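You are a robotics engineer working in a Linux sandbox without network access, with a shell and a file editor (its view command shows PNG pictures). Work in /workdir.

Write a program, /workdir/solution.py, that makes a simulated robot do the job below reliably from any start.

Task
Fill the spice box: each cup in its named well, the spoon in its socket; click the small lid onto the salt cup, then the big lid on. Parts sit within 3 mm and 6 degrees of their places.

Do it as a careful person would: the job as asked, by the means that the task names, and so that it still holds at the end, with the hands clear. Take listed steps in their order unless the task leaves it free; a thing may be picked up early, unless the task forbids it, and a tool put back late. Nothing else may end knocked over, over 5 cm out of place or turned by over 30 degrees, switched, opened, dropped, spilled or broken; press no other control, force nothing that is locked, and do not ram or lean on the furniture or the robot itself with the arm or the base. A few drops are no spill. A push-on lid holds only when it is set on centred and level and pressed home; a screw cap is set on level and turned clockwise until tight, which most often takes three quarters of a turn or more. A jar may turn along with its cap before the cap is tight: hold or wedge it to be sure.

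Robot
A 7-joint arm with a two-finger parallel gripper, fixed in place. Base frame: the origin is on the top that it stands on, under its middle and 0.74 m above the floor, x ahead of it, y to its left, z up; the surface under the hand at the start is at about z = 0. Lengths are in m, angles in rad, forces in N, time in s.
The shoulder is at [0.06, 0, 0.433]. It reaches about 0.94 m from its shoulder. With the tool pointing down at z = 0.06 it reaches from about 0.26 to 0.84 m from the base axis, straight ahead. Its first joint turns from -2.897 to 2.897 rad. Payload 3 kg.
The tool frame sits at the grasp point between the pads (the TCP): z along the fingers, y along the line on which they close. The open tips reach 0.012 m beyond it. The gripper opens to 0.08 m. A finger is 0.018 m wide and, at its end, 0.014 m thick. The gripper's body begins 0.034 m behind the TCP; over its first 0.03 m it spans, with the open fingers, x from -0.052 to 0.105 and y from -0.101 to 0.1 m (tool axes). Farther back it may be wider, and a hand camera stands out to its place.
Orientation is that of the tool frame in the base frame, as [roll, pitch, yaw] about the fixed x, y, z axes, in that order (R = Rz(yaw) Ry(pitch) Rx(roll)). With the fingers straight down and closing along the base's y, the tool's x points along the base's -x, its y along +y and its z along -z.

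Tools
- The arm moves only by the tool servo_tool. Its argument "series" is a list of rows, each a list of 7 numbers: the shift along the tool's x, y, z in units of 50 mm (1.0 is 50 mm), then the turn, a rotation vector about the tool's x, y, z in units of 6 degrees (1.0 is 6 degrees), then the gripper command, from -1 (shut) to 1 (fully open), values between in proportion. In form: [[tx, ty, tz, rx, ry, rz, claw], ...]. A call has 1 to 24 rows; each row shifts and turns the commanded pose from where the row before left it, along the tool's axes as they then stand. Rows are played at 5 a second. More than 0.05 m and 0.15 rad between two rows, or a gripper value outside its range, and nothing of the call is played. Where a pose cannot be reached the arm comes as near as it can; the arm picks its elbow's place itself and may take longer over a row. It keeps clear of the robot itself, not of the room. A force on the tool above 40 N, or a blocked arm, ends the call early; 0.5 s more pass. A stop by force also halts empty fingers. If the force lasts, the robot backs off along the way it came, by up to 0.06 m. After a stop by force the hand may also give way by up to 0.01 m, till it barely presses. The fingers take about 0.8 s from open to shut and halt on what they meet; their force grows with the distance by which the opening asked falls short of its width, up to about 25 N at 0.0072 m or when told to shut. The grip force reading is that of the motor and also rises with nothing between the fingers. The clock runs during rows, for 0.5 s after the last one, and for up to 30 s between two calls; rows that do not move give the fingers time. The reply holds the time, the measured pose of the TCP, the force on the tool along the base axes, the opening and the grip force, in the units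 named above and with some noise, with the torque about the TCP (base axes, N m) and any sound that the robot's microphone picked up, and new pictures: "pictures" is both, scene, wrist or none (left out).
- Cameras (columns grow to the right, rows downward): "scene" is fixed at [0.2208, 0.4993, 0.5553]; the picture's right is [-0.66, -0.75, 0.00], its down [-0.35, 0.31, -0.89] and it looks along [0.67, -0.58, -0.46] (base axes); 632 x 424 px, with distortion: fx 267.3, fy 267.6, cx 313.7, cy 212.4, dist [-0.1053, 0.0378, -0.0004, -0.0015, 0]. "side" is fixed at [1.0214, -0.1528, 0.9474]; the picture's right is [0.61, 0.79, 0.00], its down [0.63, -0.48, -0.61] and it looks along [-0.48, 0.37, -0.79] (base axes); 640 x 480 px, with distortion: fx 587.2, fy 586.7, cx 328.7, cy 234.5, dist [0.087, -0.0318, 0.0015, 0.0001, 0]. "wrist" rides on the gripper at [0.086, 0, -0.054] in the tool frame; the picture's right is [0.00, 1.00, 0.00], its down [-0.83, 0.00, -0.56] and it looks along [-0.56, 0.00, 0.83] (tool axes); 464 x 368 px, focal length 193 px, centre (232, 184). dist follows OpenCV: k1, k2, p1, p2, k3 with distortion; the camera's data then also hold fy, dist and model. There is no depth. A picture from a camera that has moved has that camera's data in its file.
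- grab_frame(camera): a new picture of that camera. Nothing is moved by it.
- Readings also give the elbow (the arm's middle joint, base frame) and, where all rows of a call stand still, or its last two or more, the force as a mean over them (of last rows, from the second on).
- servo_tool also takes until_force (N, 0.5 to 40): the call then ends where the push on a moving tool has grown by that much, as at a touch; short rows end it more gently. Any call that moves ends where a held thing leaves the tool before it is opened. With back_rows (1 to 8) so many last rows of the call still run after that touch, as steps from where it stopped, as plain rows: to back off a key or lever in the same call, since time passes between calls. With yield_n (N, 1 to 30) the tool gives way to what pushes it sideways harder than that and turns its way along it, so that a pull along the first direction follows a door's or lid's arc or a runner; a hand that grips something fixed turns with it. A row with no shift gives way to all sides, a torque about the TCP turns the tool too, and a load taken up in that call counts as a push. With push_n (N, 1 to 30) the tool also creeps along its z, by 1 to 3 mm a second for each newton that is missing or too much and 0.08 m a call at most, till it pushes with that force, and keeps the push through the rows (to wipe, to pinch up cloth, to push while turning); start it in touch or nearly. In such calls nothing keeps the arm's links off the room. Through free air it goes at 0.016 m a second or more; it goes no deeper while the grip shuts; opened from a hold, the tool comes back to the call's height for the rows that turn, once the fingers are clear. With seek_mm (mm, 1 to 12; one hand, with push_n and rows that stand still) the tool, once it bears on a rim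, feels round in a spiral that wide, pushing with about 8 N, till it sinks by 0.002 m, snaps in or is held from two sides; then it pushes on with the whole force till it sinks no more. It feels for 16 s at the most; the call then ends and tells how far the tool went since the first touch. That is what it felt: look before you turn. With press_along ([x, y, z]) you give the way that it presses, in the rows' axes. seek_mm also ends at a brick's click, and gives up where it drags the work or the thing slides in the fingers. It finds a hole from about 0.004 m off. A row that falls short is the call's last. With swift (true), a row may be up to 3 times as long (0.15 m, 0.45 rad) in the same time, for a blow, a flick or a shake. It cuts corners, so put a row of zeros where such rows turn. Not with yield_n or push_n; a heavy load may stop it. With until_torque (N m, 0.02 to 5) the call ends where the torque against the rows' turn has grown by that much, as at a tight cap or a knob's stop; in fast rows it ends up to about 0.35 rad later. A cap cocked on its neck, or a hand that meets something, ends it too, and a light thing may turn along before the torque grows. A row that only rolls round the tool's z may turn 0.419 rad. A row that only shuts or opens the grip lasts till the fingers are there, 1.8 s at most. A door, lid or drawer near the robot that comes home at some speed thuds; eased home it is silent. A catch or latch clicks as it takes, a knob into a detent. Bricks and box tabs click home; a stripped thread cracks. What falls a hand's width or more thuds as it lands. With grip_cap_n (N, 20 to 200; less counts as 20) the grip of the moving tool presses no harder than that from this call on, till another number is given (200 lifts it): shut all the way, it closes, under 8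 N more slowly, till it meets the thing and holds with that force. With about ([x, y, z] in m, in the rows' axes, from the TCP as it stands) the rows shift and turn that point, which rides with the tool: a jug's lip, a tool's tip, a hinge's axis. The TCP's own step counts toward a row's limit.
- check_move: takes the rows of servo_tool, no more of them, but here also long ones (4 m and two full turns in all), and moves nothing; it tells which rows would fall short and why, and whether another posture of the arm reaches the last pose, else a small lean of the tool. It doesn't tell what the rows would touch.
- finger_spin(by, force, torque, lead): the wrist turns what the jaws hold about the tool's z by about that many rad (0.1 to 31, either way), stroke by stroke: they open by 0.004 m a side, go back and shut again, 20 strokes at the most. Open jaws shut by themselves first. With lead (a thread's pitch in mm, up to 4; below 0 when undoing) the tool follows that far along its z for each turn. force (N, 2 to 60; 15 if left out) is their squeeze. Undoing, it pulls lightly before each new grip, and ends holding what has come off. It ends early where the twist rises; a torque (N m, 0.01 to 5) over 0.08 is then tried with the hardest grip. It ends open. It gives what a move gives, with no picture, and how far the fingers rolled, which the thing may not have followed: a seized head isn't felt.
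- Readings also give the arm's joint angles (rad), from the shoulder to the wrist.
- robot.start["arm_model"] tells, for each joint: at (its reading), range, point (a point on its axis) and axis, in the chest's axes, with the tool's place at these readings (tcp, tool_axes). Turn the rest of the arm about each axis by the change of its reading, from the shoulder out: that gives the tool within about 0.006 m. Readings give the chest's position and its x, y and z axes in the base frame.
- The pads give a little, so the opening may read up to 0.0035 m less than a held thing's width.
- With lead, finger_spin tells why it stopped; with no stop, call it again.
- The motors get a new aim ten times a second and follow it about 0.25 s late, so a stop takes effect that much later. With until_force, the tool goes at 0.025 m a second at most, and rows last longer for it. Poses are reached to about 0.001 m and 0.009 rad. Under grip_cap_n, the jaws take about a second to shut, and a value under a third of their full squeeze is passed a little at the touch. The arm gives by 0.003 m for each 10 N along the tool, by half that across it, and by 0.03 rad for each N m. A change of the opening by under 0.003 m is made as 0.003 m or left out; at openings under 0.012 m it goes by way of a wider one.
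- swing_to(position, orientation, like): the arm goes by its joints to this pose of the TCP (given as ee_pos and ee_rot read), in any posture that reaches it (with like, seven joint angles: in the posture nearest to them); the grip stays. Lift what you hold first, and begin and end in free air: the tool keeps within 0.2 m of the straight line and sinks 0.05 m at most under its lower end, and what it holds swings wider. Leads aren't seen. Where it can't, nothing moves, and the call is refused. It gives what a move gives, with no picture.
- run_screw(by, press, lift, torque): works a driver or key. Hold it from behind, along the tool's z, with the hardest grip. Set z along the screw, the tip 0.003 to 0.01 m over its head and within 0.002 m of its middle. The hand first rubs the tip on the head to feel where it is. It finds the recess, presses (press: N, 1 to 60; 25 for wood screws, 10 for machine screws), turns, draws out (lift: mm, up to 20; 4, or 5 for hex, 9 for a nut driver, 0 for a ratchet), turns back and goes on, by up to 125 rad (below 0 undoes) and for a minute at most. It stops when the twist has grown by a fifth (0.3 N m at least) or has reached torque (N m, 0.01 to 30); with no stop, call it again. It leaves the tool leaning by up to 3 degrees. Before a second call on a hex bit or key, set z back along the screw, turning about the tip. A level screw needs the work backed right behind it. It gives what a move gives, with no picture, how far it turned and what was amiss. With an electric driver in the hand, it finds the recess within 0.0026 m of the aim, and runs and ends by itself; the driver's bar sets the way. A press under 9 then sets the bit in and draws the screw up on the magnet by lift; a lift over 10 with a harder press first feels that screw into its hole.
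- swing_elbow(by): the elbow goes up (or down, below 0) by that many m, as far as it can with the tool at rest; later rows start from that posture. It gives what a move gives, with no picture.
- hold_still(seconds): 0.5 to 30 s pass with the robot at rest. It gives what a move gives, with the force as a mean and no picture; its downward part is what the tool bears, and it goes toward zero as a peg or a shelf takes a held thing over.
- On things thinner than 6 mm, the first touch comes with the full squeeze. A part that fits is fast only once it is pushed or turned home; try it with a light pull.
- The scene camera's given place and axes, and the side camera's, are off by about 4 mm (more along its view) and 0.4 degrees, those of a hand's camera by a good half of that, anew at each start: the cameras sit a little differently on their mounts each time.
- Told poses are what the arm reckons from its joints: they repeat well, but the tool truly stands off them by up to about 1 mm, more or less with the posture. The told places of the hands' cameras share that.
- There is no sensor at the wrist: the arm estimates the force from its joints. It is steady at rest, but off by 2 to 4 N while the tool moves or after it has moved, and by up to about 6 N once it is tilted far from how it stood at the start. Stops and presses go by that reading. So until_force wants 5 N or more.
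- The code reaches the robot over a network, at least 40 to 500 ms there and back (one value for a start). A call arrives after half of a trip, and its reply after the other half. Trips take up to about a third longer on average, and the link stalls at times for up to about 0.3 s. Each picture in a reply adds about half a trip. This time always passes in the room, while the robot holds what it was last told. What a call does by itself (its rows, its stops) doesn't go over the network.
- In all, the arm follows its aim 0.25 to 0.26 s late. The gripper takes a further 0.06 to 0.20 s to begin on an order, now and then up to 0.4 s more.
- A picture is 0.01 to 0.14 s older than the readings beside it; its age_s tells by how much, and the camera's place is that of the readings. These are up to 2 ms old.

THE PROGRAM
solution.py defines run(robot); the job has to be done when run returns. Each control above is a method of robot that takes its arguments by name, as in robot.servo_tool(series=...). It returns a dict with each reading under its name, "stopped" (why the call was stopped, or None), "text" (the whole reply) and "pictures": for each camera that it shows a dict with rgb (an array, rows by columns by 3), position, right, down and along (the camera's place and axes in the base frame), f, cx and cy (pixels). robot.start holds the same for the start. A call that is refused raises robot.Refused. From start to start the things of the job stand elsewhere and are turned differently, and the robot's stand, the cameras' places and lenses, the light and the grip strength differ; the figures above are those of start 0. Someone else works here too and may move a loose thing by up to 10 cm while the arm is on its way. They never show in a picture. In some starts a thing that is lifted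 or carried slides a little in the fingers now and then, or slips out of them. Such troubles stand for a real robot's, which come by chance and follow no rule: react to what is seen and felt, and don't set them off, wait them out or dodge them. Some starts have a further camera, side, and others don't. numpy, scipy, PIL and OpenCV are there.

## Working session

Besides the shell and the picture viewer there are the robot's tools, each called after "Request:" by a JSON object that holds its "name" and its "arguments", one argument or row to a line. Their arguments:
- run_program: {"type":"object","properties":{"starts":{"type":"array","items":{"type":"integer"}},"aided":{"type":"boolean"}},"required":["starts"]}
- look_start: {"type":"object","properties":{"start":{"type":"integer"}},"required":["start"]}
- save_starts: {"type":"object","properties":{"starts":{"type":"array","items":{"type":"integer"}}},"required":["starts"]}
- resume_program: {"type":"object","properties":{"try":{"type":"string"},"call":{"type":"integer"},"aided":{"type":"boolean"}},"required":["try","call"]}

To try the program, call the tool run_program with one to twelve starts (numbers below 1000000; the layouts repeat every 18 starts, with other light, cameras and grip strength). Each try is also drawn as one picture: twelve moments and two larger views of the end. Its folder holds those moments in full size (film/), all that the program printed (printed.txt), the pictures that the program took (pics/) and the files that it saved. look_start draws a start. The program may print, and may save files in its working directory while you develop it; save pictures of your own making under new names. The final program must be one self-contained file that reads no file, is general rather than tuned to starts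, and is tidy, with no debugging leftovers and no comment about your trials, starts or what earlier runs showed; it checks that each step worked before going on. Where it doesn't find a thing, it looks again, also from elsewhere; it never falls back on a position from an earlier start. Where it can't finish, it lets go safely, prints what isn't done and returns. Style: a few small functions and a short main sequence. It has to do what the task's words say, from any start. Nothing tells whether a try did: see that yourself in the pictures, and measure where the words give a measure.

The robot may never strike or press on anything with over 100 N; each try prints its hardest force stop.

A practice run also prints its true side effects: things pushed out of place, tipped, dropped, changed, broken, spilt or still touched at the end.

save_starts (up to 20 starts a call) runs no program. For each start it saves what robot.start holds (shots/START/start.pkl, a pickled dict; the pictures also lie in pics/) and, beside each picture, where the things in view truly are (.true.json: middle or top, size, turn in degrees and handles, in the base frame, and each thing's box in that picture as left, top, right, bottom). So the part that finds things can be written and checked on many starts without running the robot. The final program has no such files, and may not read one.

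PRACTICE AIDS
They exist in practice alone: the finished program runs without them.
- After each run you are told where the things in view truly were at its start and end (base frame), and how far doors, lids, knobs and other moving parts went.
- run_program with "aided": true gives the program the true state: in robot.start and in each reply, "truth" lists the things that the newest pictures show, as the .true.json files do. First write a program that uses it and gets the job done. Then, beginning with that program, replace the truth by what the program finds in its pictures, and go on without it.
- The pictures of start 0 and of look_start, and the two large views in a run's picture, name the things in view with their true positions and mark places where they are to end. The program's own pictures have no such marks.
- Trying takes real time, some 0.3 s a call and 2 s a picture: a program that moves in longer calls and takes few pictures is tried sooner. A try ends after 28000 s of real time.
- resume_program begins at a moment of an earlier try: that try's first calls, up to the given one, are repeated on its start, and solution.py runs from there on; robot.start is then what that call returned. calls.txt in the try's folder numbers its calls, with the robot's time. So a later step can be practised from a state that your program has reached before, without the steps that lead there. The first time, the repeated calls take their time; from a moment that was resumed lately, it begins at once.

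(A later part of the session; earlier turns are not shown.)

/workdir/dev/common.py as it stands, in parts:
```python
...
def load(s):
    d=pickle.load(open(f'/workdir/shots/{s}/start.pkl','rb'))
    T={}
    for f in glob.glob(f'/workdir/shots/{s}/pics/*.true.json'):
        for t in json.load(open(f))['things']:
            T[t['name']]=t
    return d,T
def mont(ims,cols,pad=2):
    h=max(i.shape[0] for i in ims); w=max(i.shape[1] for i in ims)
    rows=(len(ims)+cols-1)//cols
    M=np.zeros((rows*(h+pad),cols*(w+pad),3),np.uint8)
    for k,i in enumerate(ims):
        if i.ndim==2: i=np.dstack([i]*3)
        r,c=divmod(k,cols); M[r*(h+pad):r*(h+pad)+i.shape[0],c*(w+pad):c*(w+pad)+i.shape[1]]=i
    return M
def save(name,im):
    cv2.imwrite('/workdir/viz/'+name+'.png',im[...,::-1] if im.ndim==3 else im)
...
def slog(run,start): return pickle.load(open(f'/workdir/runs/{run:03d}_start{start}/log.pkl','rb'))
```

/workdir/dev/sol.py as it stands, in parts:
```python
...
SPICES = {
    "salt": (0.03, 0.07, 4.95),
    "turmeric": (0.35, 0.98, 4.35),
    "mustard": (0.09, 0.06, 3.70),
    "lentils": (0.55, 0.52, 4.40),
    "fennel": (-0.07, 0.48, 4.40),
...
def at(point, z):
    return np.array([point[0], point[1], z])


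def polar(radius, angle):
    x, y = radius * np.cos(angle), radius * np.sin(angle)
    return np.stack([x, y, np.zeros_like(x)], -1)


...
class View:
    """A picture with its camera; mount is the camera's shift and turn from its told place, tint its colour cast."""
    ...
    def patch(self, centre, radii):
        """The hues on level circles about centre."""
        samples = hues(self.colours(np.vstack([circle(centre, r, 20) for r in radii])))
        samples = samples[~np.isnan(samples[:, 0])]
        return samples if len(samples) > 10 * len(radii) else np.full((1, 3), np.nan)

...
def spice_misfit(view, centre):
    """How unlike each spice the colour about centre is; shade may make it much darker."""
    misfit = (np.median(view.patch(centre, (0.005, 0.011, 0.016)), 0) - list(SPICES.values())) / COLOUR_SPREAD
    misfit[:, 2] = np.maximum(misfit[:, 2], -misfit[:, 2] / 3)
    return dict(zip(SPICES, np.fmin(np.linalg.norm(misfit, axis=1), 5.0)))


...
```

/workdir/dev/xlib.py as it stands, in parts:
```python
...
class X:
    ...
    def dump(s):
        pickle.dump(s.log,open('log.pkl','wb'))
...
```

Request:
{"name": "run_program", "arguments": {
  "starts": [178,179,180,181,182,183,184,185,186,187,188,189],
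  "aided": true
}}

```text
start 178: the program ran to its end; ended at 361 s after 208 calls; force stops 0; side effects: none; picture: runs/038_start178/film.png
truly, at the start (base frame, m): spice box middle [0.544, 0.225, 0.027], turned 38.0 degrees; salt cup middle [0.324, -0.12, 0.026], turned 47.0 degrees; turmeric cup middle [0.371, 0.07, 0.026], turned 47.0 degrees; mustard cup middle [0.266, -0.182, 0.026], turned 47.0 degrees; lentils cup middle [0.312, 0.008, 0.026], turned 47.0 degrees; fennel cup middle [0.196, -0.116, 0.026], turned 47.0 degrees; chilli cup middle [0.254, -0.054, 0.026], turned 47.0 degrees; cumin cup middle [0.382, -0.058, 0.026], turned 47.0 degrees; spice spoon middle [0.44, 0.074, 0.032], turned 47.0 degrees; small lid middle [0.442, 0.003, 0.015], turned 47.0 degrees; big lid middle [0.753, 0.406, 0.024], turned 43.0 degrees; blue tray middle [0.327, -0.047, 0.014], turned 47.0 degrees
truly, at the end (base frame, m): spice box middle [0.545, 0.227, 0.027], turned 38.0 degrees; salt cup middle [0.545, 0.227, 0.028], turned 95.0 degrees; turmeric cup middle [0.597, 0.268, 0.028], turned 60.0 degrees; mustard cup middle [0.536, 0.293, 0.028], turned 121.0 degrees; lentils cup middle [0.482, 0.252, 0.028], turned 72.0 degrees; fennel cup middle [0.492, 0.184, 0.028], turned 91.0 degrees; chilli cup middle [0.555, 0.16, 0.028], turned 121.0 degrees; cumin cup middle [0.606, 0.202, 0.028], turned 76.0 degrees; spice spoon middle [0.491, 0.294, 0.034], turned 36.0 degrees; small lid middle [0.545, 0.227, 0.053], turned 71.0 degrees; big lid middle [0.545, 0.227, 0.068], turned 37.0 degrees; blue tray middle [0.327, -0.048, 0.014], turned 47.0 degrees

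start 179: the program ran to its end; ended at 381 s after 185 calls; force stops 0; side effects: none; picture: runs/038_start179/film.png
truly, at the start (base frame, m): spice box middle [0.257, -0.519, 0.027], turned -40.0 degrees; salt cup middle [-0.073, -0.299, 0.026], turned -45.0 degrees; turmeric cup middle [0.115, -0.351, 0.026], turned -45.0 degrees; mustard cup middle [-0.133, -0.239, 0.026], turned -45.0 degrees; lentils cup middle [0.055, -0.291, 0.026], turned -45.0 degrees; fennel cup middle [-0.065, -0.171, 0.026], turned -45.0 degrees; chilli cup middle [-0.005, -0.231, 0.026], turned -45.0 degrees; cumin cup middle [-0.013, -0.359, 0.026], turned -45.0 degrees; spice spoon middle [0.117, -0.421, 0.032], turned -45.0 degrees; small lid middle [0.046, -0.421, 0.015], turned -45.0 degrees; big lid middle [0.424, -0.734, 0.024], turned -32.0 degrees
truly, at the end (base frame, m): spice box middle [0.258, -0.519, 0.027], turned -40.0 degrees; salt cup middle [0.258, -0.52, 0.028], turned -1.0 degrees; turmeric cup middle [0.309, -0.563, 0.028], turned -31.0 degrees; mustard cup middle [0.321, -0.497, 0.028], turned 20.0 degrees; lentils cup middle [0.271, -0.453, 0.028], turned -22.0 degrees; fennel cup middle [0.208, -0.475, 0.028], turned 7.0 degrees; chilli cup middle [0.196, -0.542, 0.028], turned -92.0 degrees; cumin cup middle [0.246, -0.585, 0.028], turned -15.0 degrees; spice spoon middle [0.314, -0.454, 0.034], turned -40.0 degrees; small lid middle [0.258, -0.52, 0.053], turned -20.0 degrees; big lid middle [0.258, -0.519, 0.068], turned 173.0 degrees; blue tray middle [-0.001, -0.305, 0.014], turned -45.0 degrees

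start 180: the program ran to its end; ended at 403 s after 197 calls; force stops 0; side effects: none; picture: runs/038_start180/film.png
truly, at the start (base frame, m): spice box middle [0.553, 0.28, 0.027], turned 46.0 degrees; salt cup middle [0.37, -0.073, 0.026], turned 45.0 degrees; turmeric cup middle [0.422, 0.115, 0.026], turned 45.0 degrees; mustard cup middle [0.31, -0.133, 0.026], turned 45.0 degrees; lentils cup middle [0.362, 0.055, 0.026], turned 45.0 degrees; fennel cup middle [0.242, -0.065, 0.026], turned 45.0 degrees; chilli cup middle [0.302, -0.005, 0.026], turned 45.0 degrees; cumin cup middle [0.43, -0.013, 0.026], turned 45.0 degrees; spice spoon middle [0.491, 0.117, 0.032], turned 45.0 degrees; small lid middle [0.491, 0.046, 0.015], turned 45.0 degrees; big lid middle [0.813, 0.408, 0.024], turned 33.0 degrees; blue tray middle [0.375, 0.0, 0.014], turned 45.0 degrees
truly, at the end (base frame, m): spice box middle [0.553, 0.28, 0.027], turned 46.0 degrees; salt cup middle [0.553, 0.28, 0.028], turned 90.0 degrees; turmeric cup middle [0.599, 0.328, 0.028], turned 60.0 degrees; mustard cup middle [0.534, 0.344, 0.028], turned 110.0 degrees; lentils cup middle [0.488, 0.296, 0.028], turned 71.0 degrees; fennel cup middle [0.505, 0.231, 0.028], turned 55.0 degrees; chilli cup middle [0.571, 0.215, 0.028], turned 110.0 degrees; cumin cup middle [0.617, 0.264, 0.028], turned 90.0 degrees; spice spoon middle [0.491, 0.339, 0.034], turned 46.0 degrees; small lid middle [0.553, 0.28, 0.053], turned 70.0 degrees; big lid middle [0.553, 0.28, 0.068], turned -126.0 degrees; blue tray middle [0.375, 0.0, 0.014], turned 45.0 degrees

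start 181: the program ran to its end; ended at 369 s after 172 calls; force stops 0; side effects: none; picture: runs/038_start181/film.png
truly, at the start (base frame, m): spice box middle [0.28, 0.496, 0.027], turned 80.0 degrees; salt cup middle [0.363, 0.11, 0.026], turned 90.0 degrees; turmeric cup middle [0.267, 0.28, 0.026], turned 90.0 degrees; mustard cup middle [0.363, 0.025, 0.026], turned 90.0 degrees; lentils cup middle [0.267, 0.195, 0.026], turned 90.0 degrees; fennel cup middle [0.267, 0.025, 0.026], turned 90.0 degrees; chilli cup middle [0.267, 0.11, 0.026], turned 90.0 degrees; cumin cup middle [0.363, 0.195, 0.026], turned 90.0 degrees; spice spoon middle [0.315, 0.33, 0.032], turned 90.0 degrees; small lid middle [0.365, 0.28, 0.015], turned 90.0 degrees; big lid middle [0.276, 0.784, 0.024], turned 92.0 degrees; blue tray middle [0.315, 0.165, 0.014], turned 90.0 degrees
truly, at the end (base frame, m): spice box middle [0.28, 0.496, 0.027], turned 80.0 degrees; salt cup middle [0.279, 0.495, 0.028], turned 135.0 degrees; turmeric cup middle [0.29, 0.562, 0.028], turned 104.0 degrees; mustard cup middle [0.228, 0.538, 0.028], turned 159.0 degrees; lentils cup middle [0.216, 0.472, 0.028], turned 95.0 degrees; fennel cup middle [0.268, 0.429, 0.028], turned 160.0 degrees; chilli cup middle [0.331, 0.453, 0.028], turned 160.0 degrees; cumin cup middle [0.343, 0.519, 0.028], turned 125.0 degrees; spice spoon middle [0.195, 0.51, 0.034], turned 79.0 degrees; small lid middle [0.279, 0.495, 0.053], turned 115.0 degrees; big lid middle [0.28, 0.496, 0.068], turned -63.0 degrees; blue tray middle [0.315, 0.165, 0.014], turned 90.0 degrees

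start 182: the program ran to its end; ended at 425 s after 190 calls; force stops 0; side effects: none; picture: runs/038_start182/film.png
truly, at the start (base frame, m): spice box middle [0.531, 0.302, 0.027], turned 56.0 degrees; salt cup middle [0.334, -0.037, 0.026], turned 45.0 degrees; turmeric cup middle [0.387, 0.151, 0.026], turned 45.0 degrees; mustard cup middle [0.274, -0.098, 0.026], turned 45.0 degrees; lentils cup middle [0.327, 0.091, 0.026], turned 45.0 degrees; fennel cup middle [0.206, -0.03, 0.026], turned 45.0 degrees; chilli cup middle [0.267, 0.03, 0.026], turned 45.0 degrees; cumin cup middle [0.395, 0.023, 0.026], turned 45.0 degrees; spice spoon middle [0.456, 0.152, 0.032], turned 45.0 degrees; small lid middle [0.456, 0.081, 0.015], turned 45.0 degrees; big lid middle [0.744, 0.467, 0.024], turned 52.0 degrees
truly, at the end (base frame, m): spice box middle [0.529, 0.301, 0.027], turned 56.0 degrees; salt cup middle [0.529, 0.3, 0.028], turned 84.0 degrees; turmeric cup middle [0.566, 0.356, 0.028], turned 55.0 degrees; mustard cup middle [0.5, 0.361, 0.028], turned 55.0 degrees; lentils cup middle [0.462, 0.306, 0.028], turned 65.0 degrees; fennel cup middle [0.491, 0.245, 0.028], turned -75.0 degrees; chilli cup middle [0.558, 0.241, 0.028], turned 140.0 degrees; cumin cup middle [0.595, 0.296, 0.028], turned 70.0 degrees; spice spoon middle [0.458, 0.349, 0.034], turned 56.0 degrees; small lid middle [0.529, 0.3, 0.053], turned 64.0 degrees; big lid middle [0.529, 0.301, 0.068], turned -108.0 degrees; blue tray middle [0.34, 0.035, 0.014], turned 45.0 degrees

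start 183: the program ran to its end; ended at 347 s after 182 calls; force stops 0; side effects: none; picture: runs/038_start183/film.png
truly, at the start (base frame, m): spice box middle [0.35, 0.04, 0.027], turned 140.0 degrees; salt cup middle [0.705, -0.188, 0.026], turned 131.0 degrees; turmeric cup middle [0.521, -0.124, 0.026], turned 131.0 degrees; mustard cup middle [0.761, -0.252, 0.026], turned 131.0 degrees; lentils cup middle [0.577, -0.188, 0.026], turned 131.0 degrees; fennel cup middle [0.689, -0.316, 0.026], turned 131.0 degrees; chilli cup middle [0.633, -0.252, 0.026], turned 131.0 degrees; cumin cup middle [0.649, -0.125, 0.026], turned 131.0 degrees; spice spoon middle [0.524, -0.055, 0.032], turned 131.0 degrees; small lid middle [0.594, -0.059, 0.015], turned 131.0 degrees; big lid middle [0.165, 0.271, 0.024], turned 123.0 degrees
truly, at the end (base frame, m): spice box middle [0.35, 0.039, 0.027], turned 139.0 degrees; salt cup middle [0.349, 0.039, 0.028], turned 155.0 degrees; turmeric cup middle [0.298, 0.083, 0.028], turned 166.0 degrees; mustard cup middle [0.286, 0.017, 0.028], turned 81.0 degrees; lentils cup middle [0.337, -0.027, 0.028], turned 90.0 degrees; fennel cup middle [0.401, -0.005, 0.028], turned 156.0 degrees; chilli cup middle [0.413, 0.061, 0.028], turned 166.0 degrees; cumin cup middle [0.362, 0.105, 0.028], turned -179.0 degrees; spice spoon middle [0.293, -0.026, 0.034], turned 139.0 degrees; small lid middle [0.349, 0.039, 0.053], turned 146.0 degrees; big lid middle [0.35, 0.039, 0.068], turned -17.0 degrees; blue tray middle [0.632, -0.179, 0.014], turned 131.0 degrees

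start 184: the program ran to its end; ended at 430 s after 213 calls; force stops 0; side effects: none; picture: runs/038_start184/film.png
truly, at the start (base frame, m): spice box middle [0.244, 0.29, 0.027], turned 87.0 degrees; salt cup middle [0.359, -0.106, 0.026], turned 87.0 degrees; turmeric cup middle [0.273, 0.069, 0.026], turned 87.0 degrees; mustard cup middle [0.354, -0.191, 0.026], turned 87.0 degrees; lentils cup middle [0.268, -0.015, 0.026], turned 87.0 degrees; fennel cup middle [0.258, -0.185, 0.026], turned 87.0 degrees; chilli cup middle [0.263, -0.1, 0.026], turned 87.0 degrees; cumin cup middle [0.364, -0.021, 0.026], turned 87.0 degrees; spice spoon middle [0.324, 0.117, 0.032], turned 87.0 degrees; small lid middle [0.371, 0.064, 0.015], turned 87.0 degrees; big lid middle [0.301, 0.581, 0.024], turned 64.0 degrees
truly, at the end (base frame, m): spice box middle [0.245, 0.29, 0.027], turned 87.0 degrees; salt cup middle [0.244, 0.29, 0.028], turned 162.0 degrees; turmeric cup middle [0.248, 0.357, 0.028], turned 141.0 degrees; mustard cup middle [0.189, 0.326, 0.028], turned -173.0 degrees; lentils cup middle [0.185, 0.259, 0.028], turned 151.0 degrees; fennel cup middle [0.241, 0.223, 0.028], turned -178.0 degrees; chilli cup middle [0.302, 0.253, 0.028], turned -105.0 degrees; cumin cup middle [0.304, 0.321, 0.028], turned 142.0 degrees; spice spoon middle [0.16, 0.293, 0.034], turned 88.0 degrees; small lid middle [0.244, 0.29, 0.053], turned 134.0 degrees; big lid middle [0.245, 0.29, 0.068], turned 54.0 degrees; blue tray middle [0.315, -0.05, 0.014], turned 86.0 degrees

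start 185: the program ran to its end; ended at 489 s after 226 calls; force stops 0; side effects: none; picture: runs/038_start185/film.png
truly, at the start (base frame, m): spice box middle [0.254, 0.505, 0.027], turned 95.0 degrees; salt cup middle [0.363, 0.11, 0.026], turned 90.0 degrees; turmeric cup middle [0.267, 0.28, 0.026], turned 90.0 degrees; mustard cup middle [0.363, 0.025, 0.026], turned 90.0 degrees; lentils cup middle [0.267, 0.195, 0.026], turned 90.0 degrees; fennel cup middle [0.267, 0.025, 0.026], turned 90.0 degrees; chilli cup middle [0.267, 0.11, 0.026], turned 90.0 degrees; cumin cup middle [0.363, 0.195, 0.026], turned 90.0 degrees; spice spoon middle [0.315, 0.33, 0.032], turned 90.0 degrees; small lid middle [0.365, 0.28, 0.015], turned 90.0 degrees; big lid middle [0.285, 0.781, 0.024], turned 93.0 degrees
truly, at the end (base frame, m): spice box middle [0.254, 0.505, 0.027], turned 95.0 degrees; salt cup middle [0.255, 0.505, 0.028], turned 140.0 degrees; turmeric cup middle [0.249, 0.571, 0.028], turned 127.0 degrees; mustard cup middle [0.194, 0.533, 0.028], turned 163.0 degrees; lentils cup middle [0.199, 0.466, 0.028], turned 110.0 degrees; fennel cup middle [0.26, 0.438, 0.028], turned 175.0 degrees; chilli cup middle [0.315, 0.476, 0.028], turned 170.0 degrees; cumin cup middle [0.309, 0.543, 0.028], turned 166.0 degrees; spice spoon middle [0.168, 0.498, 0.034], turned 95.0 degrees; small lid middle [0.255, 0.505, 0.053], turned 114.0 degrees; big lid middle [0.254, 0.505, 0.068], turned -62.0 degrees; blue tray middle [0.316, 0.165, 0.014], turned 90.0 degrees

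start 186: the program ran to its end; ended at 381 s after 192 calls; force stops 0; side effects: none; picture: runs/038_start186/film.png
truly, at the start (base frame, m): spice box middle [0.548, 0.282, 0.027], turned 50.0 degrees; salt cup middle [0.334, -0.037, 0.026], turned 45.0 degrees; turmeric cup middle [0.387, 0.151, 0.026], turned 45.0 degrees; mustard cup middle [0.274, -0.098, 0.026], turned 45.0 degrees; lentils cup middle [0.327, 0.091, 0.026], turned 45.0 degrees; fennel cup middle [0.206, -0.03, 0.026], turned 45.0 degrees; chilli cup middle [0.267, 0.03, 0.026], turned 45.0 degrees; cumin cup middle [0.395, 0.023, 0.026], turned 45.0 degrees; spice spoon middle [0.456, 0.152, 0.032], turned 45.0 degrees; small lid middle [0.456, 0.081, 0.015], turned 45.0 degrees; big lid middle [0.782, 0.448, 0.024], turned 36.0 degrees; blue tray middle [0.339, 0.035, 0.014], turned 45.0 degrees
truly, at the end (base frame, m): spice box middle [0.549, 0.283, 0.027], turned 50.0 degrees; salt cup middle [0.549, 0.283, 0.028], turned 86.0 degrees; turmeric cup middle [0.591, 0.334, 0.028], turned 50.0 degrees; mustard cup middle [0.525, 0.346, 0.028], turned 50.0 degrees; lentils cup middle [0.482, 0.295, 0.028], turned 60.0 degrees; fennel cup middle [0.506, 0.231, 0.028], turned -75.0 degrees; chilli cup middle [0.572, 0.22, 0.028], turned 135.0 degrees; cumin cup middle [0.614, 0.271, 0.028], turned 70.0 degrees; spice spoon middle [0.482, 0.337, 0.034], turned 50.0 degrees; small lid middle [0.549, 0.283, 0.053], turned 65.0 degrees; big lid middle [0.549, 0.283, 0.068], turned -128.0 degrees; blue tray middle [0.34, 0.035, 0.014], turned 45.0 degrees

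start 187: the program ran to its end; ended at 373 s after 185 calls; force stops 0; side effects: none; picture: runs/038_start187/film.png
truly, at the start (base frame, m): spice box middle [0.505, -0.258, 0.027], turned -1.0 degrees; salt cup middle [0.093, -0.358, 0.026], turned -2.0 degrees; turmeric cup middle [0.267, -0.269, 0.026], turned -2.0 degrees; mustard cup middle [0.008, -0.355, 0.026], turned -2.0 degrees; lentils cup middle [0.182, -0.266, 0.026], turned -2.0 degrees; fennel cup middle [0.012, -0.259, 0.026], turned -2.0 degrees; chilli cup middle [0.097, -0.262, 0.026], turned -2.0 degrees; cumin cup middle [0.178, -0.362, 0.026], turned -2.0 degrees; spice spoon middle [0.315, -0.319, 0.032], turned -2.0 degrees; small lid middle [0.263, -0.367, 0.015], turned -2.0 degrees; big lid middle [0.77, -0.272, 0.024], turned -9.0 degrees; blue tray middle [0.15, -0.312, 0.014], turned -2.0 degrees
truly, at the end (base frame, m): spice box middle [0.504, -0.259, 0.027], turned -1.0 degrees; salt cup middle [0.504, -0.259, 0.028], turned 53.0 degrees; turmeric cup middle [0.572, -0.261, 0.028], turned 23.0 degrees; mustard cup middle [0.539, -0.202, 0.028], turned 73.0 degrees; lentils cup middle [0.472, -0.2, 0.028], turned 38.0 degrees; fennel cup middle [0.437, -0.258, 0.028], turned 63.0 degrees; chilli cup middle [0.469, -0.317, 0.028], turned 43.0 degrees; cumin cup middle [0.537, -0.317, 0.028], turned 48.0 degrees; spice spoon middle [0.507, -0.173, 0.034], turned -1.0 degrees; small lid middle [0.504, -0.259, 0.053], turned 27.0 degrees; big lid middle [0.504, -0.259, 0.068], turned -19.0 degrees; blue tray middle [0.15, -0.313, 0.014], turned -2.0 degrees

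start 188: the program ran to its end; ended at 368 s after 182 calls; force stops 0; side effects: none; picture: runs/038_start188/film.png
truly, at the start (base frame, m): spice box middle [0.563, 0.141, 0.027], turned 41.0 degrees; salt cup middle [0.334, -0.179, 0.026], turned 45.0 degrees; turmeric cup middle [0.387, 0.009, 0.026], turned 45.0 degrees; mustard cup middle [0.274, -0.239, 0.026], turned 45.0 degrees; lentils cup middle [0.327, -0.051, 0.026], turned 45.0 degrees; fennel cup middle [0.207, -0.171, 0.026], turned 45.0 degrees; chilli cup middle [0.267, -0.111, 0.026], turned 45.0 degrees; cumin cup middle [0.395, -0.119, 0.026], turned 45.0 degrees; spice spoon middle [0.456, 0.011, 0.032], turned 45.0 degrees; small lid middle [0.456, -0.06, 0.015], turned 45.0 degrees; big lid middle [0.73, 0.324, 0.024], turned 47.0 degrees; blue tray middle [0.339, -0.106, 0.014], turned 45.0 degrees
truly, at the end (base frame, m): spice box middle [0.563, 0.141, 0.027], turned 42.0 degrees; salt cup middle [0.564, 0.141, 0.028], turned 96.0 degrees; turmeric cup middle [0.613, 0.186, 0.028], turned -4.0 degrees; mustard cup middle [0.549, 0.207, 0.028], turned 116.0 degrees; lentils cup middle [0.499, 0.162, 0.028], turned 75.0 degrees; fennel cup middle [0.512, 0.096, 0.028], turned 95.0 degrees; chilli cup middle [0.576, 0.075, 0.028], turned 115.0 degrees; cumin cup middle [0.626, 0.12, 0.028], turned 79.0 degrees; spice spoon middle [0.506, 0.205, 0.034], turned 40.0 degrees; small lid middle [0.564, 0.141, 0.053], turned 71.0 degrees; big lid middle [0.563, 0.141, 0.068], turned 40.0 degrees; blue tray middle [0.34, -0.106, 0.014], turned 45.0 degrees

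start 189: the program ran to its end; ended at 495 s after 214 calls; force stops 0; side effects: none; picture: runs/038_start189/film.png
truly, at the start (base frame, m): spice box middle [0.541, 0.244, 0.027], turned 51.0 degrees; salt cup middle [0.312, -0.117, 0.026], turned 39.0 degrees; turmeric cup middle [0.385, 0.064, 0.026], turned 39.0 degrees; mustard cup middle [0.245, -0.17, 0.026], turned 39.0 degrees; lentils cup middle [0.318, 0.011, 0.026], turned 39.0 degrees; fennel cup middle [0.185, -0.095, 0.026], turned 39.0 degrees; chilli cup middle [0.252, -0.042, 0.026], turned 39.0 degrees; cumin cup middle [0.378, -0.064, 0.026], turned 39.0 degrees; spice spoon middle [0.454, 0.058, 0.032], turned 39.0 degrees; small lid middle [0.446, -0.013, 0.015], turned 39.0 degrees; big lid middle [0.728, 0.422, 0.024], turned 45.0 degrees
truly, at the end (base frame, m): spice box middle [0.537, 0.244, 0.027], turned 51.0 degrees; salt cup middle [0.537, 0.245, 0.028], turned 91.0 degrees; turmeric cup middle [0.579, 0.296, 0.028], turned 59.0 degrees; mustard cup middle [0.603, 0.233, 0.028], turned 103.0 degrees; lentils cup middle [0.471, 0.255, 0.028], turned 69.0 degrees; fennel cup middle [0.494, 0.192, 0.028], turned 73.0 degrees; chilli cup middle [0.513, 0.306, 0.028], turned 23.0 degrees; cumin cup middle [0.561, 0.181, 0.028], turned 68.0 degrees; spice spoon middle [0.471, 0.298, 0.034], turned 51.0 degrees; small lid middle [0.537, 0.245, 0.053], turned 69.0 degrees; big lid middle [0.537, 0.244, 0.068], turned 37.0 degrees; blue tray middle [0.324, -0.045, 0.014], turned 39.0 degrees
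```

```bash
cd /workdir; cut -c1-220 runs/038_start189/dbg.txt | head -40; cat dev/common.py; cat dev/res.py; grep -h SURVEY runs/03[3-8]*/dbg.txt | python -c "
import sys,ast
for l in sys.stdin:
    d=ast.literal_eval(l[l.index('{'):]); t=d['turmeric']
    o=tuple(round(((d[k]-t)%360)/30) for k in ('mustard','lentils','fennel','chilli','cumin','spoon'))
    print(o)
" | sort | uniq -c
```

```text
  28.6 mount [-0.32 -0.28 -2.27] [-0.06  0.04  0.17] err [-0.8 -1.1]
  43.2   SEARCH fennel [ 0.1886 -0.0821  0.0475]
  56.7   SEARCH spoon [0.4532 0.058  0.028 ]
  56.7 SURVEY {'turmeric': 51, 'mustard': 351, 'lentils': 171, 'fennel': 231, 'chilli': 111, 'cumin': 291, 'spoon': 141}
  68.9   resync [ 0.5095 -0.0137  0.2498] h-0 t+0 r0.450 [-0.2  0.   0.2  2.6 -0.   0.5  0. ]
  68.9   STRAIGHT [-0.2  0.   0.2  2.6 -0.   0.5  0. ]
  72.9 PART turmeric [0.3836 0.0638 0.0474] err [-1.4 -0.2] sup 1.00
  82.5   pick ok [0.3836 0.0638 0.0449] h+15 t+0 r0.330 off [0.6 0.  1.9] q [ 0.2  0.4 -0.1  2.8 -0.4 -0.1  0. ]
  87.4   box ok [0.5402 0.2431] 50.70 err [-0.8 -0.9] sup 0.83
  92.5     poke ok [-0.3 -0.2 -0.3]
  95.8   seat ok [0.5824 0.2946 0.047 ] h+16 t+0 r0.600
  99.2   box ok [0.54   0.2433] 50.83 err [-1.  -0.7] sup 0.87
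  99.2   in_place ok sup 0.99 [0.583, 0.296, 0.028] 0
 106.6 PART lentils [0.3176 0.0112 0.0474] err [-0.4  0.2] sup 1.00
 116.7   pick ok [0.3176 0.0112 0.0449] h-32 t+0 r0.258 off [0.  0.  2.9] q [-0.   0.4  0.1  3.   0.1 -0.3  0.5]
 121.2   box ok [0.5392 0.2428] 50.75 err [-1.8 -1.2] sup 0.62
 126.5     poke ok [-0.  -0.2 -0.3]
 130.1   seat ok [0.4742 0.2539 0.047 ] h-31 t+0 r0.486
 133.5   box ok [0.5396 0.2428] 50.73 err [-1.4 -0.2] sup 0.77
 133.5   in_place ok sup 1.00 [0.474, 0.254, 0.028] 0
 140.0 PART cumin [ 0.3773 -0.0638  0.0474] err [-0.7  0.2] sup 1.00
 149.8   pick ok [ 0.3773 -0.0638  0.0449] h+82 t+0 r0.324 off [0.3 0.  3.4] q [-0.2  0.4 -0.1  2.8 -0.3 -0.1 -1.2]
 154.8   box ok [0.5404 0.2423] 50.48 err [-0.6 -0.7] sup 0.67
 160.0     poke ok [ 0.   0.2 -0.4]
 163.3   seat ok [0.5632 0.1804 0.047 ] h+81 t+0 r0.535
 166.6   box ok [0.5398 0.2427] 50.73 err [-1.2 -0.3] sup 0.81
 166.6   in_place ok sup 1.00 [0.564, 0.18, 0.028] 0
 173.6 PART salt [ 0.3107 -0.1169  0.0474] err [-1.3  0.1] sup 1.00
 183.2   pick ok [ 0.3107 -0.1169  0.0449] h+26 t+0 r0.277 off [-0.1  0.   2.1] q [-0.5  0.4  0.1  3.   0.1 -0.2 -0.5]
 189.2   box ok [0.5396 0.243 ] 50.95 err [-1.4 -0. ] sup 0.77
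 193.8     poke miss [-1.2  0.2  9.5]
 198.3     poke miss [-0.9  0.1  8.9]
 202.7     poke miss [-0.6  0.4  8.6]
 207.2     poke miss [-1.7  0.2  8.3]
 211.5     poke miss [ 0.  -0.4  9. ]
 216.4     poke ok [-0.1  1.2  0.2]
 219.3   seat ok [0.5398 0.2427 0.047 ] h+24 t+0 r0.538
 222.6   box ok [0.5384 0.2431] 50.76 err [-0.6 -0.9] sup 0.96
 222.6   in_place ok sup 0.86 [0.539, 0.243, 0.028] 0
 232.4 PART mustard [ 0.2443 -0.1698  0.0474] err [-0.7  0.2] sup 1.00
import pickle,json,os,glob
import numpy as np, cv2
def load(s):
    d=pickle.load(open(f'/workdir/shots/{s}/start.pkl','rb'))
    T={}
    for f in glob.glob(f'/workdir/shots/{s}/pics/*.true.json'):
        for t in json.load(open(f))['things']:
            T[t['name']]=t
    return d,T
def mont(ims,cols,pad=2):
    h=max(i.shape[0] for i in ims); w=max(i.shape[1] for i in ims)
    rows=(len(ims)+cols-1)//cols
    M=np.zeros((rows*(h+pad),cols*(w+pad),3),np.uint8)
    for k,i in enumerate(ims):
        if i.ndim==2: i=np.dstack([i]*3)
        r,c=divmod(k,cols); M[r*(h+pad):r*(h+pad)+i.shape[0],c*(w+pad):c*(w+pad)+i.shape[1]]=i
    return M
def save(name,im):
    cv2.imwrite('/workdir/viz/'+name+'.png',im[...,::-1] if im.ndim==3 else im)
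def rlog(run): return pickle.load(open(glob.glob(f'/workdir/runs/{run:03d}_*/log.pkl')[0],'rb'))
def up(im,k): return cv2.resize(im,None,fx=k,fy=k,interpolation=cv2.INTER_CUBIC)
def proj(c,P):
    P=np.asarray(P,float); d=P-c['position']
    z=d@c['along']; x=d@c['right']/z; y=d@c['down']/z
    if c.get('dist') is not None:
        k1,k2,p1,p2,k3=c['dist']; r2=x*x+y*y; g=1+r2*(k1+r2*(k2+r2*k3))
        x,y=x*g+2*p1*x*y+p2*(r2+2*x*x), y*g+p1*(r2+2*y*y)+2*p2*x*y
    return np.stack([c['f']*x+c['cx'],c.get('fy',c['f'])*y+c['cy']],-1)
def ray(c,u,v):
    p=np.array([[[u,v]]],float)
    K=np.array([[c['f'],0,c['cx']],[0,c.get('fy',c['f']),c['cy']],[0,0,1]])
    x,y=cv2.undistortPoints(p,K,np.array(c.get('dist',np.zeros(5)),float))[0,0]
    d=x*c['right']+y*c['down']+c['along']; return d/np.linalg.norm(d)
def onz(c,u,v,z):
    d=ray(c,u,v); return c['position']+d*(z-c['position'][2])/d[2]
def tri(obs):
    A=np.zeros((3,3));b=np.zeros(3)
    for c,u,v in obs:
        d=ray(c,u,v);M=np.eye(3)-np.outer(d,d);A+=M;b+=M@c['position']
    return np.linalg.solve(A,b)
def top(c,cen,z,half,res):
    g=np.arange(-half,half,res); X,Y=np.meshgrid(cen[0]+g,cen[1]-g)
    uv=proj(c,np.dstack([X,Y,np.full_like(X,z)])).astype(np.float32)
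    return cv2.remap(c['rgb'],uv[...,0],uv[...,1],cv2.INTER_CUBIC)
def circ(cen,r,z,n=90):
    a=np.linspace(0,2*np.pi,n,endpoint=False); return np.stack([cen[0]+r*np.cos(a),cen[1]+r*np.sin(a),np.full(n,z)],-1)
def samp(im,uv):
    from scipy.ndimage import map_coordinates as mc
    if im.ndim==2: return mc(im.astype(float),[uv[...,1],uv[...,0]],order=1,mode='nearest')
    return np.stack([samp(im[...,k],uv) for k in range(im.shape[2])],-1)
np.set_printoptions(precision=4,suppress=True,linewidth=200)
def slog(run,start): return pickle.load(open(f'/workdir/runs/{run:03d}_start{start}/log.pkl','rb'))
import sys, pickle
# res.py RUN START CALL BODYFILE : build solution.py that resumes with the job state of that call
run,s,call,body=int(sys.argv[1]),int(sys.argv[2]),int(sys.argv[3]),open(sys.argv[4]).read()
L=pickle.load(open(f'/workdir/runs/{run:03d}_start{s}/log.pkl','rb'))
e=[e for e in L if e['n']<=call and 'where' in e][-1]
st=dict(where={k:list(map(float,v)) for k,v in e['where'].items()},yaw=float(e['yaw']),angles={k:float(v) for k,v in e['angles'].items()},placed=e['placed'],mount=list(map(float,e['mount'])))
names=list(L[0]['pictures'])
src=open('sol.py').read()+open('wrap.py').read().replace("_DROP = {}  #DROP","_DROP = dict(%s)"%(sys.argv[5] if len(sys.argv)>5 else ""))+f'''
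def _run(robot):
    st={st!r}
    robot.start=dict(robot.start,pictures=dict.fromkeys({names!r}))
    job=Job(robot); _S["job"]=job; arm=job.arm
    job.where={{k:np.array(v) for k,v in st["where"].items()}}; job.box_yaw=st["yaw"]; job.angles=st["angles"]; job.placed=st["placed"]; arm.mount=np.array(st["mount"])
'''+''.join('    '+l+'\n' for l in body.splitlines())
src=src.replace('_RNG = np.random.default_rng(int(robot.start["pictures"]["wrist"]["rgb"].sum()))','_RNG = np.random.default_rng(%s)'%(sys.argv[6] if len(sys.argv)>6 else 0))
open('/workdir/solution.py','w').write(src)
      1 (10, 4, 6, 2, 8, 3)
     70 (2, 4, 6, 8, 10, 3)
```

View /workdir/runs/038_start189/film.png

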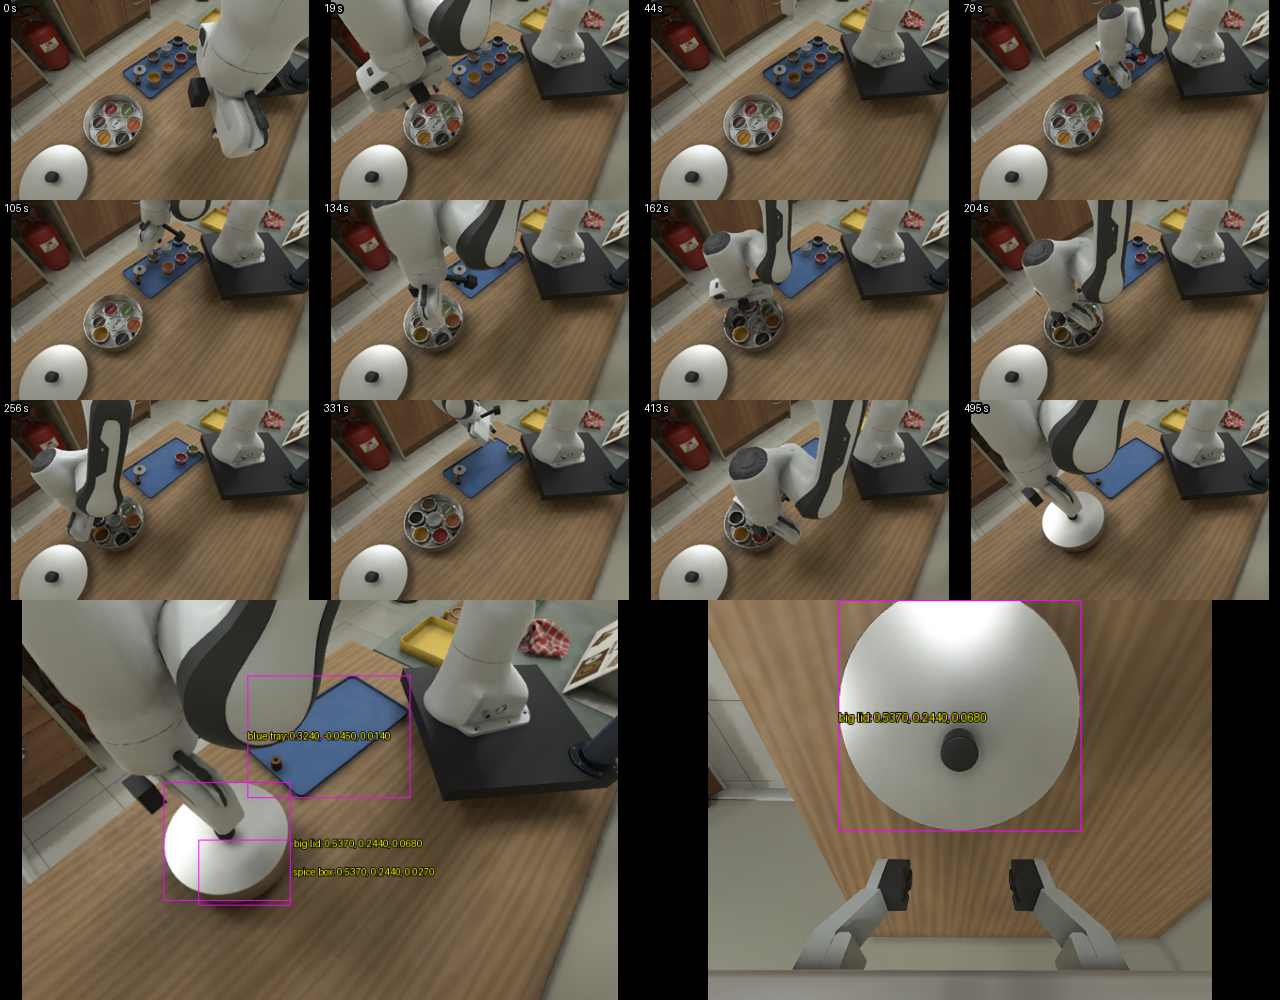

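```bash
cd /workdir/dev; cat > t40.py <<'EOF'
from common import *
import sol
L=slog(38,189)
es=[e for e in L if e.get('pictures') and 'wrist' in e['pictures'] and e['tag'].startswith('survey')][:6]
save('a',mont([e['pictures']['wrist']['rgb'] for e in es],3))
box=np.array([0.5402,0.2431,0.0535])
for k,e in enumerate(es):
    v=sol.View(e['pictures']['wrist'],rows=sol.ROWS_ABOVE_FINGERS)
    print('view',k,e['n'])
    for i,n in enumerate(('turmeric','mustard','lentils','fennel','chilli','cumin')):
        p=sol.at(box,sol.LABEL_Z)+sol.polar(sol.WELL_ORBIT,np.radians(51+60*i))
        h=np.median(v.patch(p,(0.005,0.011,0.016)),0); m=sol.spice_misfit(v,p)
        print('  %-9s'%n,h.round(2),{a[:3]:round(b,1) for a,b in m.items()})
EOF
python t40.py | sed 's/np.float64//g' | head -22
```

```text
view 0 3
  turmeric  [0.24 0.89 4.32] {'sal': (5.0), 'tur': (1.5), 'mus': (5.0), 'len': (4.9), 'fen': (5.0), 'chi': (5.0), 'cum': (4.9)}
  mustard   [-0.11 -0.05  3.73] {'sal': (2.3), 'tur': (5.0), 'mus': (2.6), 'len': (5.0), 'fen': (4.5), 'chi': (5.0), 'cum': (5.0)}
  lentils   [0.46 0.35 4.45] {'sal': (5.0), 'tur': (5.0), 'mus': (5.0), 'len': (1.9), 'fen': (5.0), 'chi': (4.9), 'cum': (3.1)}
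  fennel    [-0.23  0.29  4.5 ] {'sal': (3.7), 'tur': (5.0), 'mus': (5.0), 'len': (5.0), 'fen': (2.5), 'chi': (5.0), 'cum': (5.0)}
  chilli    [ 0.34 -0.01  4.42] {'sal': (3.9), 'tur': (5.0), 'mus': (3.8), 'len': (5.0), 'fen': (5.0), 'chi': (5.0), 'cum': (3.2)}
  cumin     [-0.02  0.06  4.25] {'sal': (0.9), 'tur': (5.0), 'mus': (2.1), 'len': (5.0), 'fen': (3.6), 'chi': (5.0), 'cum': (3.8)}
view 1 5
  turmeric  [0.26 1.02 4.4 ] {'sal': (5.0), 'tur': (1.2), 'mus': (5.0), 'len': (5.0), 'fen': (5.0), 'chi': (5.0), 'cum': (5.0)}
  mustard   [-0.1  -0.02  3.59] {'sal': (2.2), 'tur': (5.0), 'mus': (2.5), 'len': (5.0), 'fen': (4.3), 'chi': (5.0), 'cum': (5.0)}
  lentils   [0.47 0.39 4.37] {'sal': (5.0), 'tur': (5.0), 'mus': (5.0), 'len': (1.4), 'fen': (5.0), 'chi': (4.8), 'cum': (3.3)}
  fennel    [-0.24  0.35  4.53] {'sal': (4.2), 'tur': (5.0), 'mus': (5.0), 'len': (5.0), 'fen': (2.5), 'chi': (5.0), 'cum': (5.0)}
  chilli    [ 0.41 -0.02  4.32] {'sal': (4.8), 'tur': (5.0), 'mus': (4.4), 'len': (4.8), 'fen': (5.0), 'chi': (5.0), 'cum': (3.6)}
  cumin     [0.02 0.07 4.12] {'sal': (0.8), 'tur': (5.0), 'mus': (1.5), 'len': (5.0), 'fen': (3.6), 'chi': (5.0), 'cum': (3.3)}
view 2 7
  turmeric  [0.26 1.16 4.33] {'sal': (5.0), 'tur': (1.9), 'mus': (5.0), 'len': (5.0), 'fen': (5.0), 'chi': (5.0), 'cum': (5.0)}
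  mustard   [-0.1  -0.01  3.49] {'sal': (2.3), 'tur': (5.0), 'mus': (2.5), 'len': (5.0), 'fen': (4.2), 'chi': (5.0), 'cum': (5.0)}
  lentils   [0.51 0.51 4.31] {'sal': (5.0), 'tur': (4.4), 'mus': (5.0), 'len': (0.5), 'fen': (5.0), 'chi': (5.0), 'cum': (3.9)}
  fennel    [-0.24  0.37  4.53] {'sal': (4.2), 'tur': (5.0), 'mus': (5.0), 'len': (5.0), 'fen': (2.4), 'chi': (5.0), 'cum': (5.0)}
  chilli    [ 0.41 -0.01  4.34] {'sal': (4.9), 'tur': (5.0), 'mus': (4.5), 'len': (4.8), 'fen': (5.0), 'chi': (5.0), 'cum': (3.6)}
  cumin     [0.   0.06 4.31] {'sal': (0.7), 'tur': (5.0), 'mus': (2.1), 'len': (5.0), 'fen': (3.6), 'chi': (5.0), 'cum': (3.6)}
view 3 9
```

View /workdir/viz/a.png

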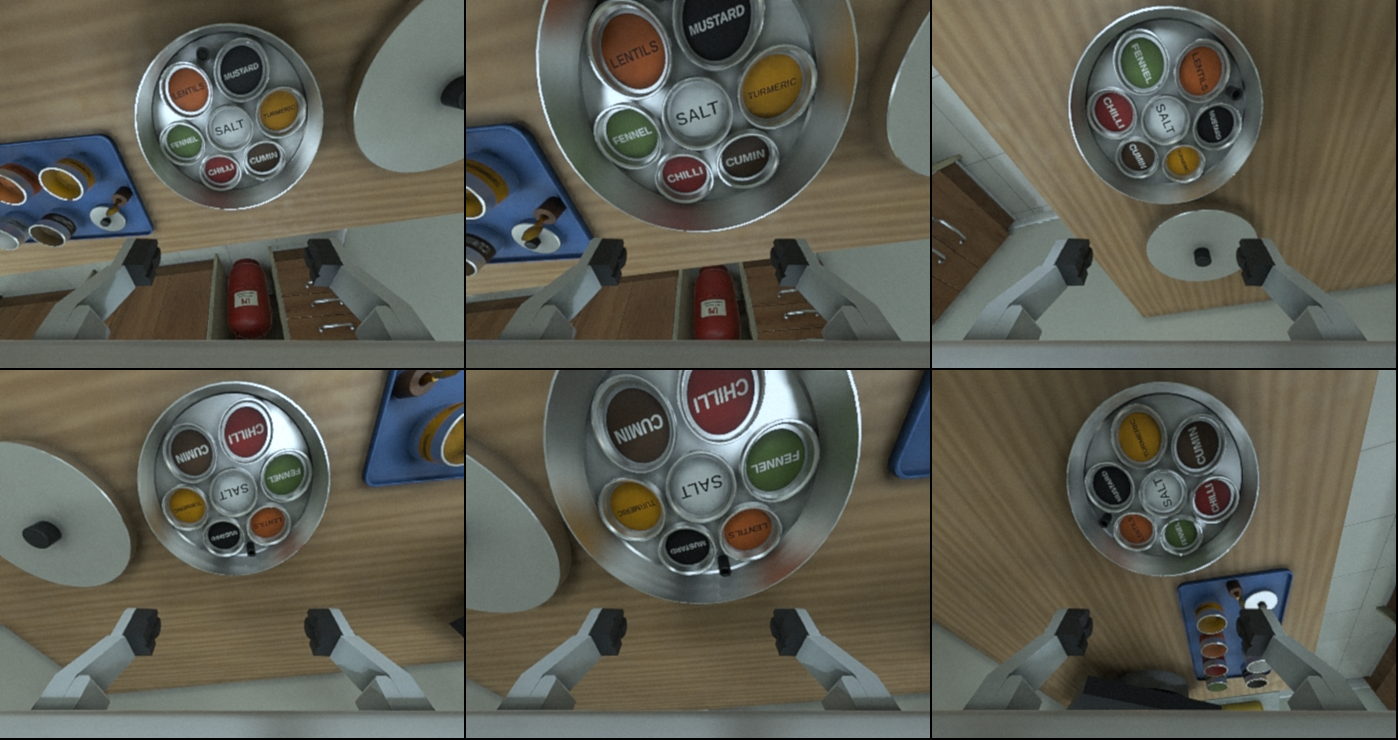

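```bash
cd /workdir/dev; ls ../runs/038_start189; cat > t41.py <<'EOF'
# cache survey views of all runs
from common import *
import sol, sys
out={}
for d in sorted(glob.glob('/workdir/runs/0*_start*')):
    r=int(d.split('/')[-1][:3])
    if r<20 or not os.path.exists(d+'/log.pkl'): continue
    L=pickle.load(open(d+'/log.pkl','rb'))
    es=[e for e in L if e.get('pictures') and 'wrist' in e['pictures'] and e['tag'].startswith('survey') and 'truth' in e and 'spice box' in e['truth'] and 'search' not in e['tag']]
    if len(es)<6: continue
    later=[e for e in L if 'mount' in e and np.any(e['mount'])]
    if not later: continue
    s=int(d.split('start')[-1])
    es=[e for e in es if e['n']<later[0]['n']][-6:]
    b=[e['truth']['spice box'] for e in es]
    if len(es)<6 or np.ptp([x['centre'] for x in b],axis=0).max()>0.002: continue
    out[s]=dict(run=r,pics=[e['pictures']['wrist'] for e in es],box=np.array(b[-1]['centre']),yaw=b[-1]['yaw'],mount=later[0]['mount'])
pickle.dump(out,open('surveys.pkl','wb')); print(len(out))
EOF
python t41.py; cat > t42.py <<'EOF'
from common import *
import sol, itertools
S=pickle.load(open('surveys.pkl','rb'))
N=('turmeric','mustard','lentils','fennel','chilli','cumin'); REF=np.array([sol.SPICES[n] for n in N])
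P=np.array(list(itertools.permutations(range(6))))
def margin(T):
    c=T[np.arange(6),P].sum(1); k=1+c[1:].argmin(); return c[k]-c[0],tuple(N[i][:3] for i in range(6) if P[k][i]!=i)
res={}
obs={}
for s,d in S.items():
    V=[sol.View(p,d['mount'],sol.ROWS_ABOVE_FINGERS) for p in d['pics']]
    pts=[sol.at(d['box'],sol.LABEL_Z)+sol.polar(sol.WELL_ORBIT,np.radians(d['yaw']+60*i)) for i in range(6)]
    res.setdefault('old',[]).append((*margin(np.array([[sol.spice_misfit(V[0],p)[n] for p in pts] for n in N])),s))
    for key,radii in (('in',(0.005,0.011,0.016)),('out',(0.016,0.019)),('out2',(0.018,0.02))):
        o=np.array([np.nanmedian(np.vstack([v.patch(p,radii) for v in V]),0) for p in pts]); obs.setdefault(key,[]).append(o)
        T=(((o[None]-REF[:,None])/sol.COLOUR_SPREAD)**2).sum(-1)
        res.setdefault(key,[]).append((*margin(T),s))
for k,v in res.items():
    v.sort(); print(k,[(round(float(a),1),b,c) for a,b,c in v[:5]],'median',np.median([x[0] for x in v]).round(1))
for k,o in obs.items():
    o=np.array(o); print(k); print(np.hstack([o.mean(0),(o-o.mean(1,keepdims=True)).std(0)]).round(2))
EOF
python t42.py
```

```text
calls.txt
dbg.txt
film
film.png
log.pkl
pics
printed.txt
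solution.py
111
old [(-1.1, ('mus', 'chi', 'cum'), 189), (0.3, ('chi', 'cum'), 151), (0.8, ('chi', 'cum'), 134), (1.0, ('chi', 'cum'), 100), (1.4, ('mus', 'cum'), 157)] median 3.1
in [(9.5, ('mus', 'cum'), 134), (10.3, ('mus', 'cum'), 112), (11.0, ('mus', 'cum'), 151), (11.3, ('mus', 'cum'), 132), (11.6, ('mus', 'cum'), 137)] median 14.3
out [(12.7, ('mus', 'cum'), 112), (13.8, ('mus', 'cum'), 134), (14.5, ('mus', 'cum'), 219), (14.8, ('mus', 'cum'), 140), (14.8, ('mus', 'cum'), 175)] median 16.5
out2 [(12.2, ('mus', 'cum'), 112), (13.5, ('mus', 'cum'), 134), (14.4, ('mus', 'cum'), 219), (14.5, ('mus', 'cum'), 140), (14.8, ('mus', 'cum'), 175)] median 16.3
in
[[ 0.39  1.23  4.25  0.01  0.05  0.07]
 [ 0.05  0.08  3.6   0.01  0.02  0.06]
 [ 0.62  0.56  4.33  0.02  0.04  0.08]
 [-0.1   0.46  4.45  0.02  0.02  0.04]
 [ 0.65  0.09  4.32  0.05  0.01  0.07]
 [ 0.2   0.22  4.09  0.01  0.02  0.06]]
out
[[ 0.39  1.26  4.19  0.01  0.05  0.06]
 [ 0.05  0.08  3.45  0.01  0.02  0.08]
 [ 0.63  0.58  4.27  0.02  0.04  0.07]
 [-0.11  0.48  4.33  0.01  0.03  0.05]
 [ 0.76  0.08  4.19  0.03  0.02  0.08]
 [ 0.23  0.24  3.95  0.01  0.02  0.07]]
out2
[[ 0.39  1.25  4.16  0.01  0.04  0.06]
 [ 0.05  0.08  3.41  0.01  0.02  0.09]
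 [ 0.63  0.58  4.23  0.01  0.04  0.08]
 [-0.11  0.48  4.29  0.02  0.03  0.05]
 [ 0.74  0.08  4.17  0.03  0.02  0.08]
 [ 0.23  0.24  3.93  0.01  0.02  0.07]]
```

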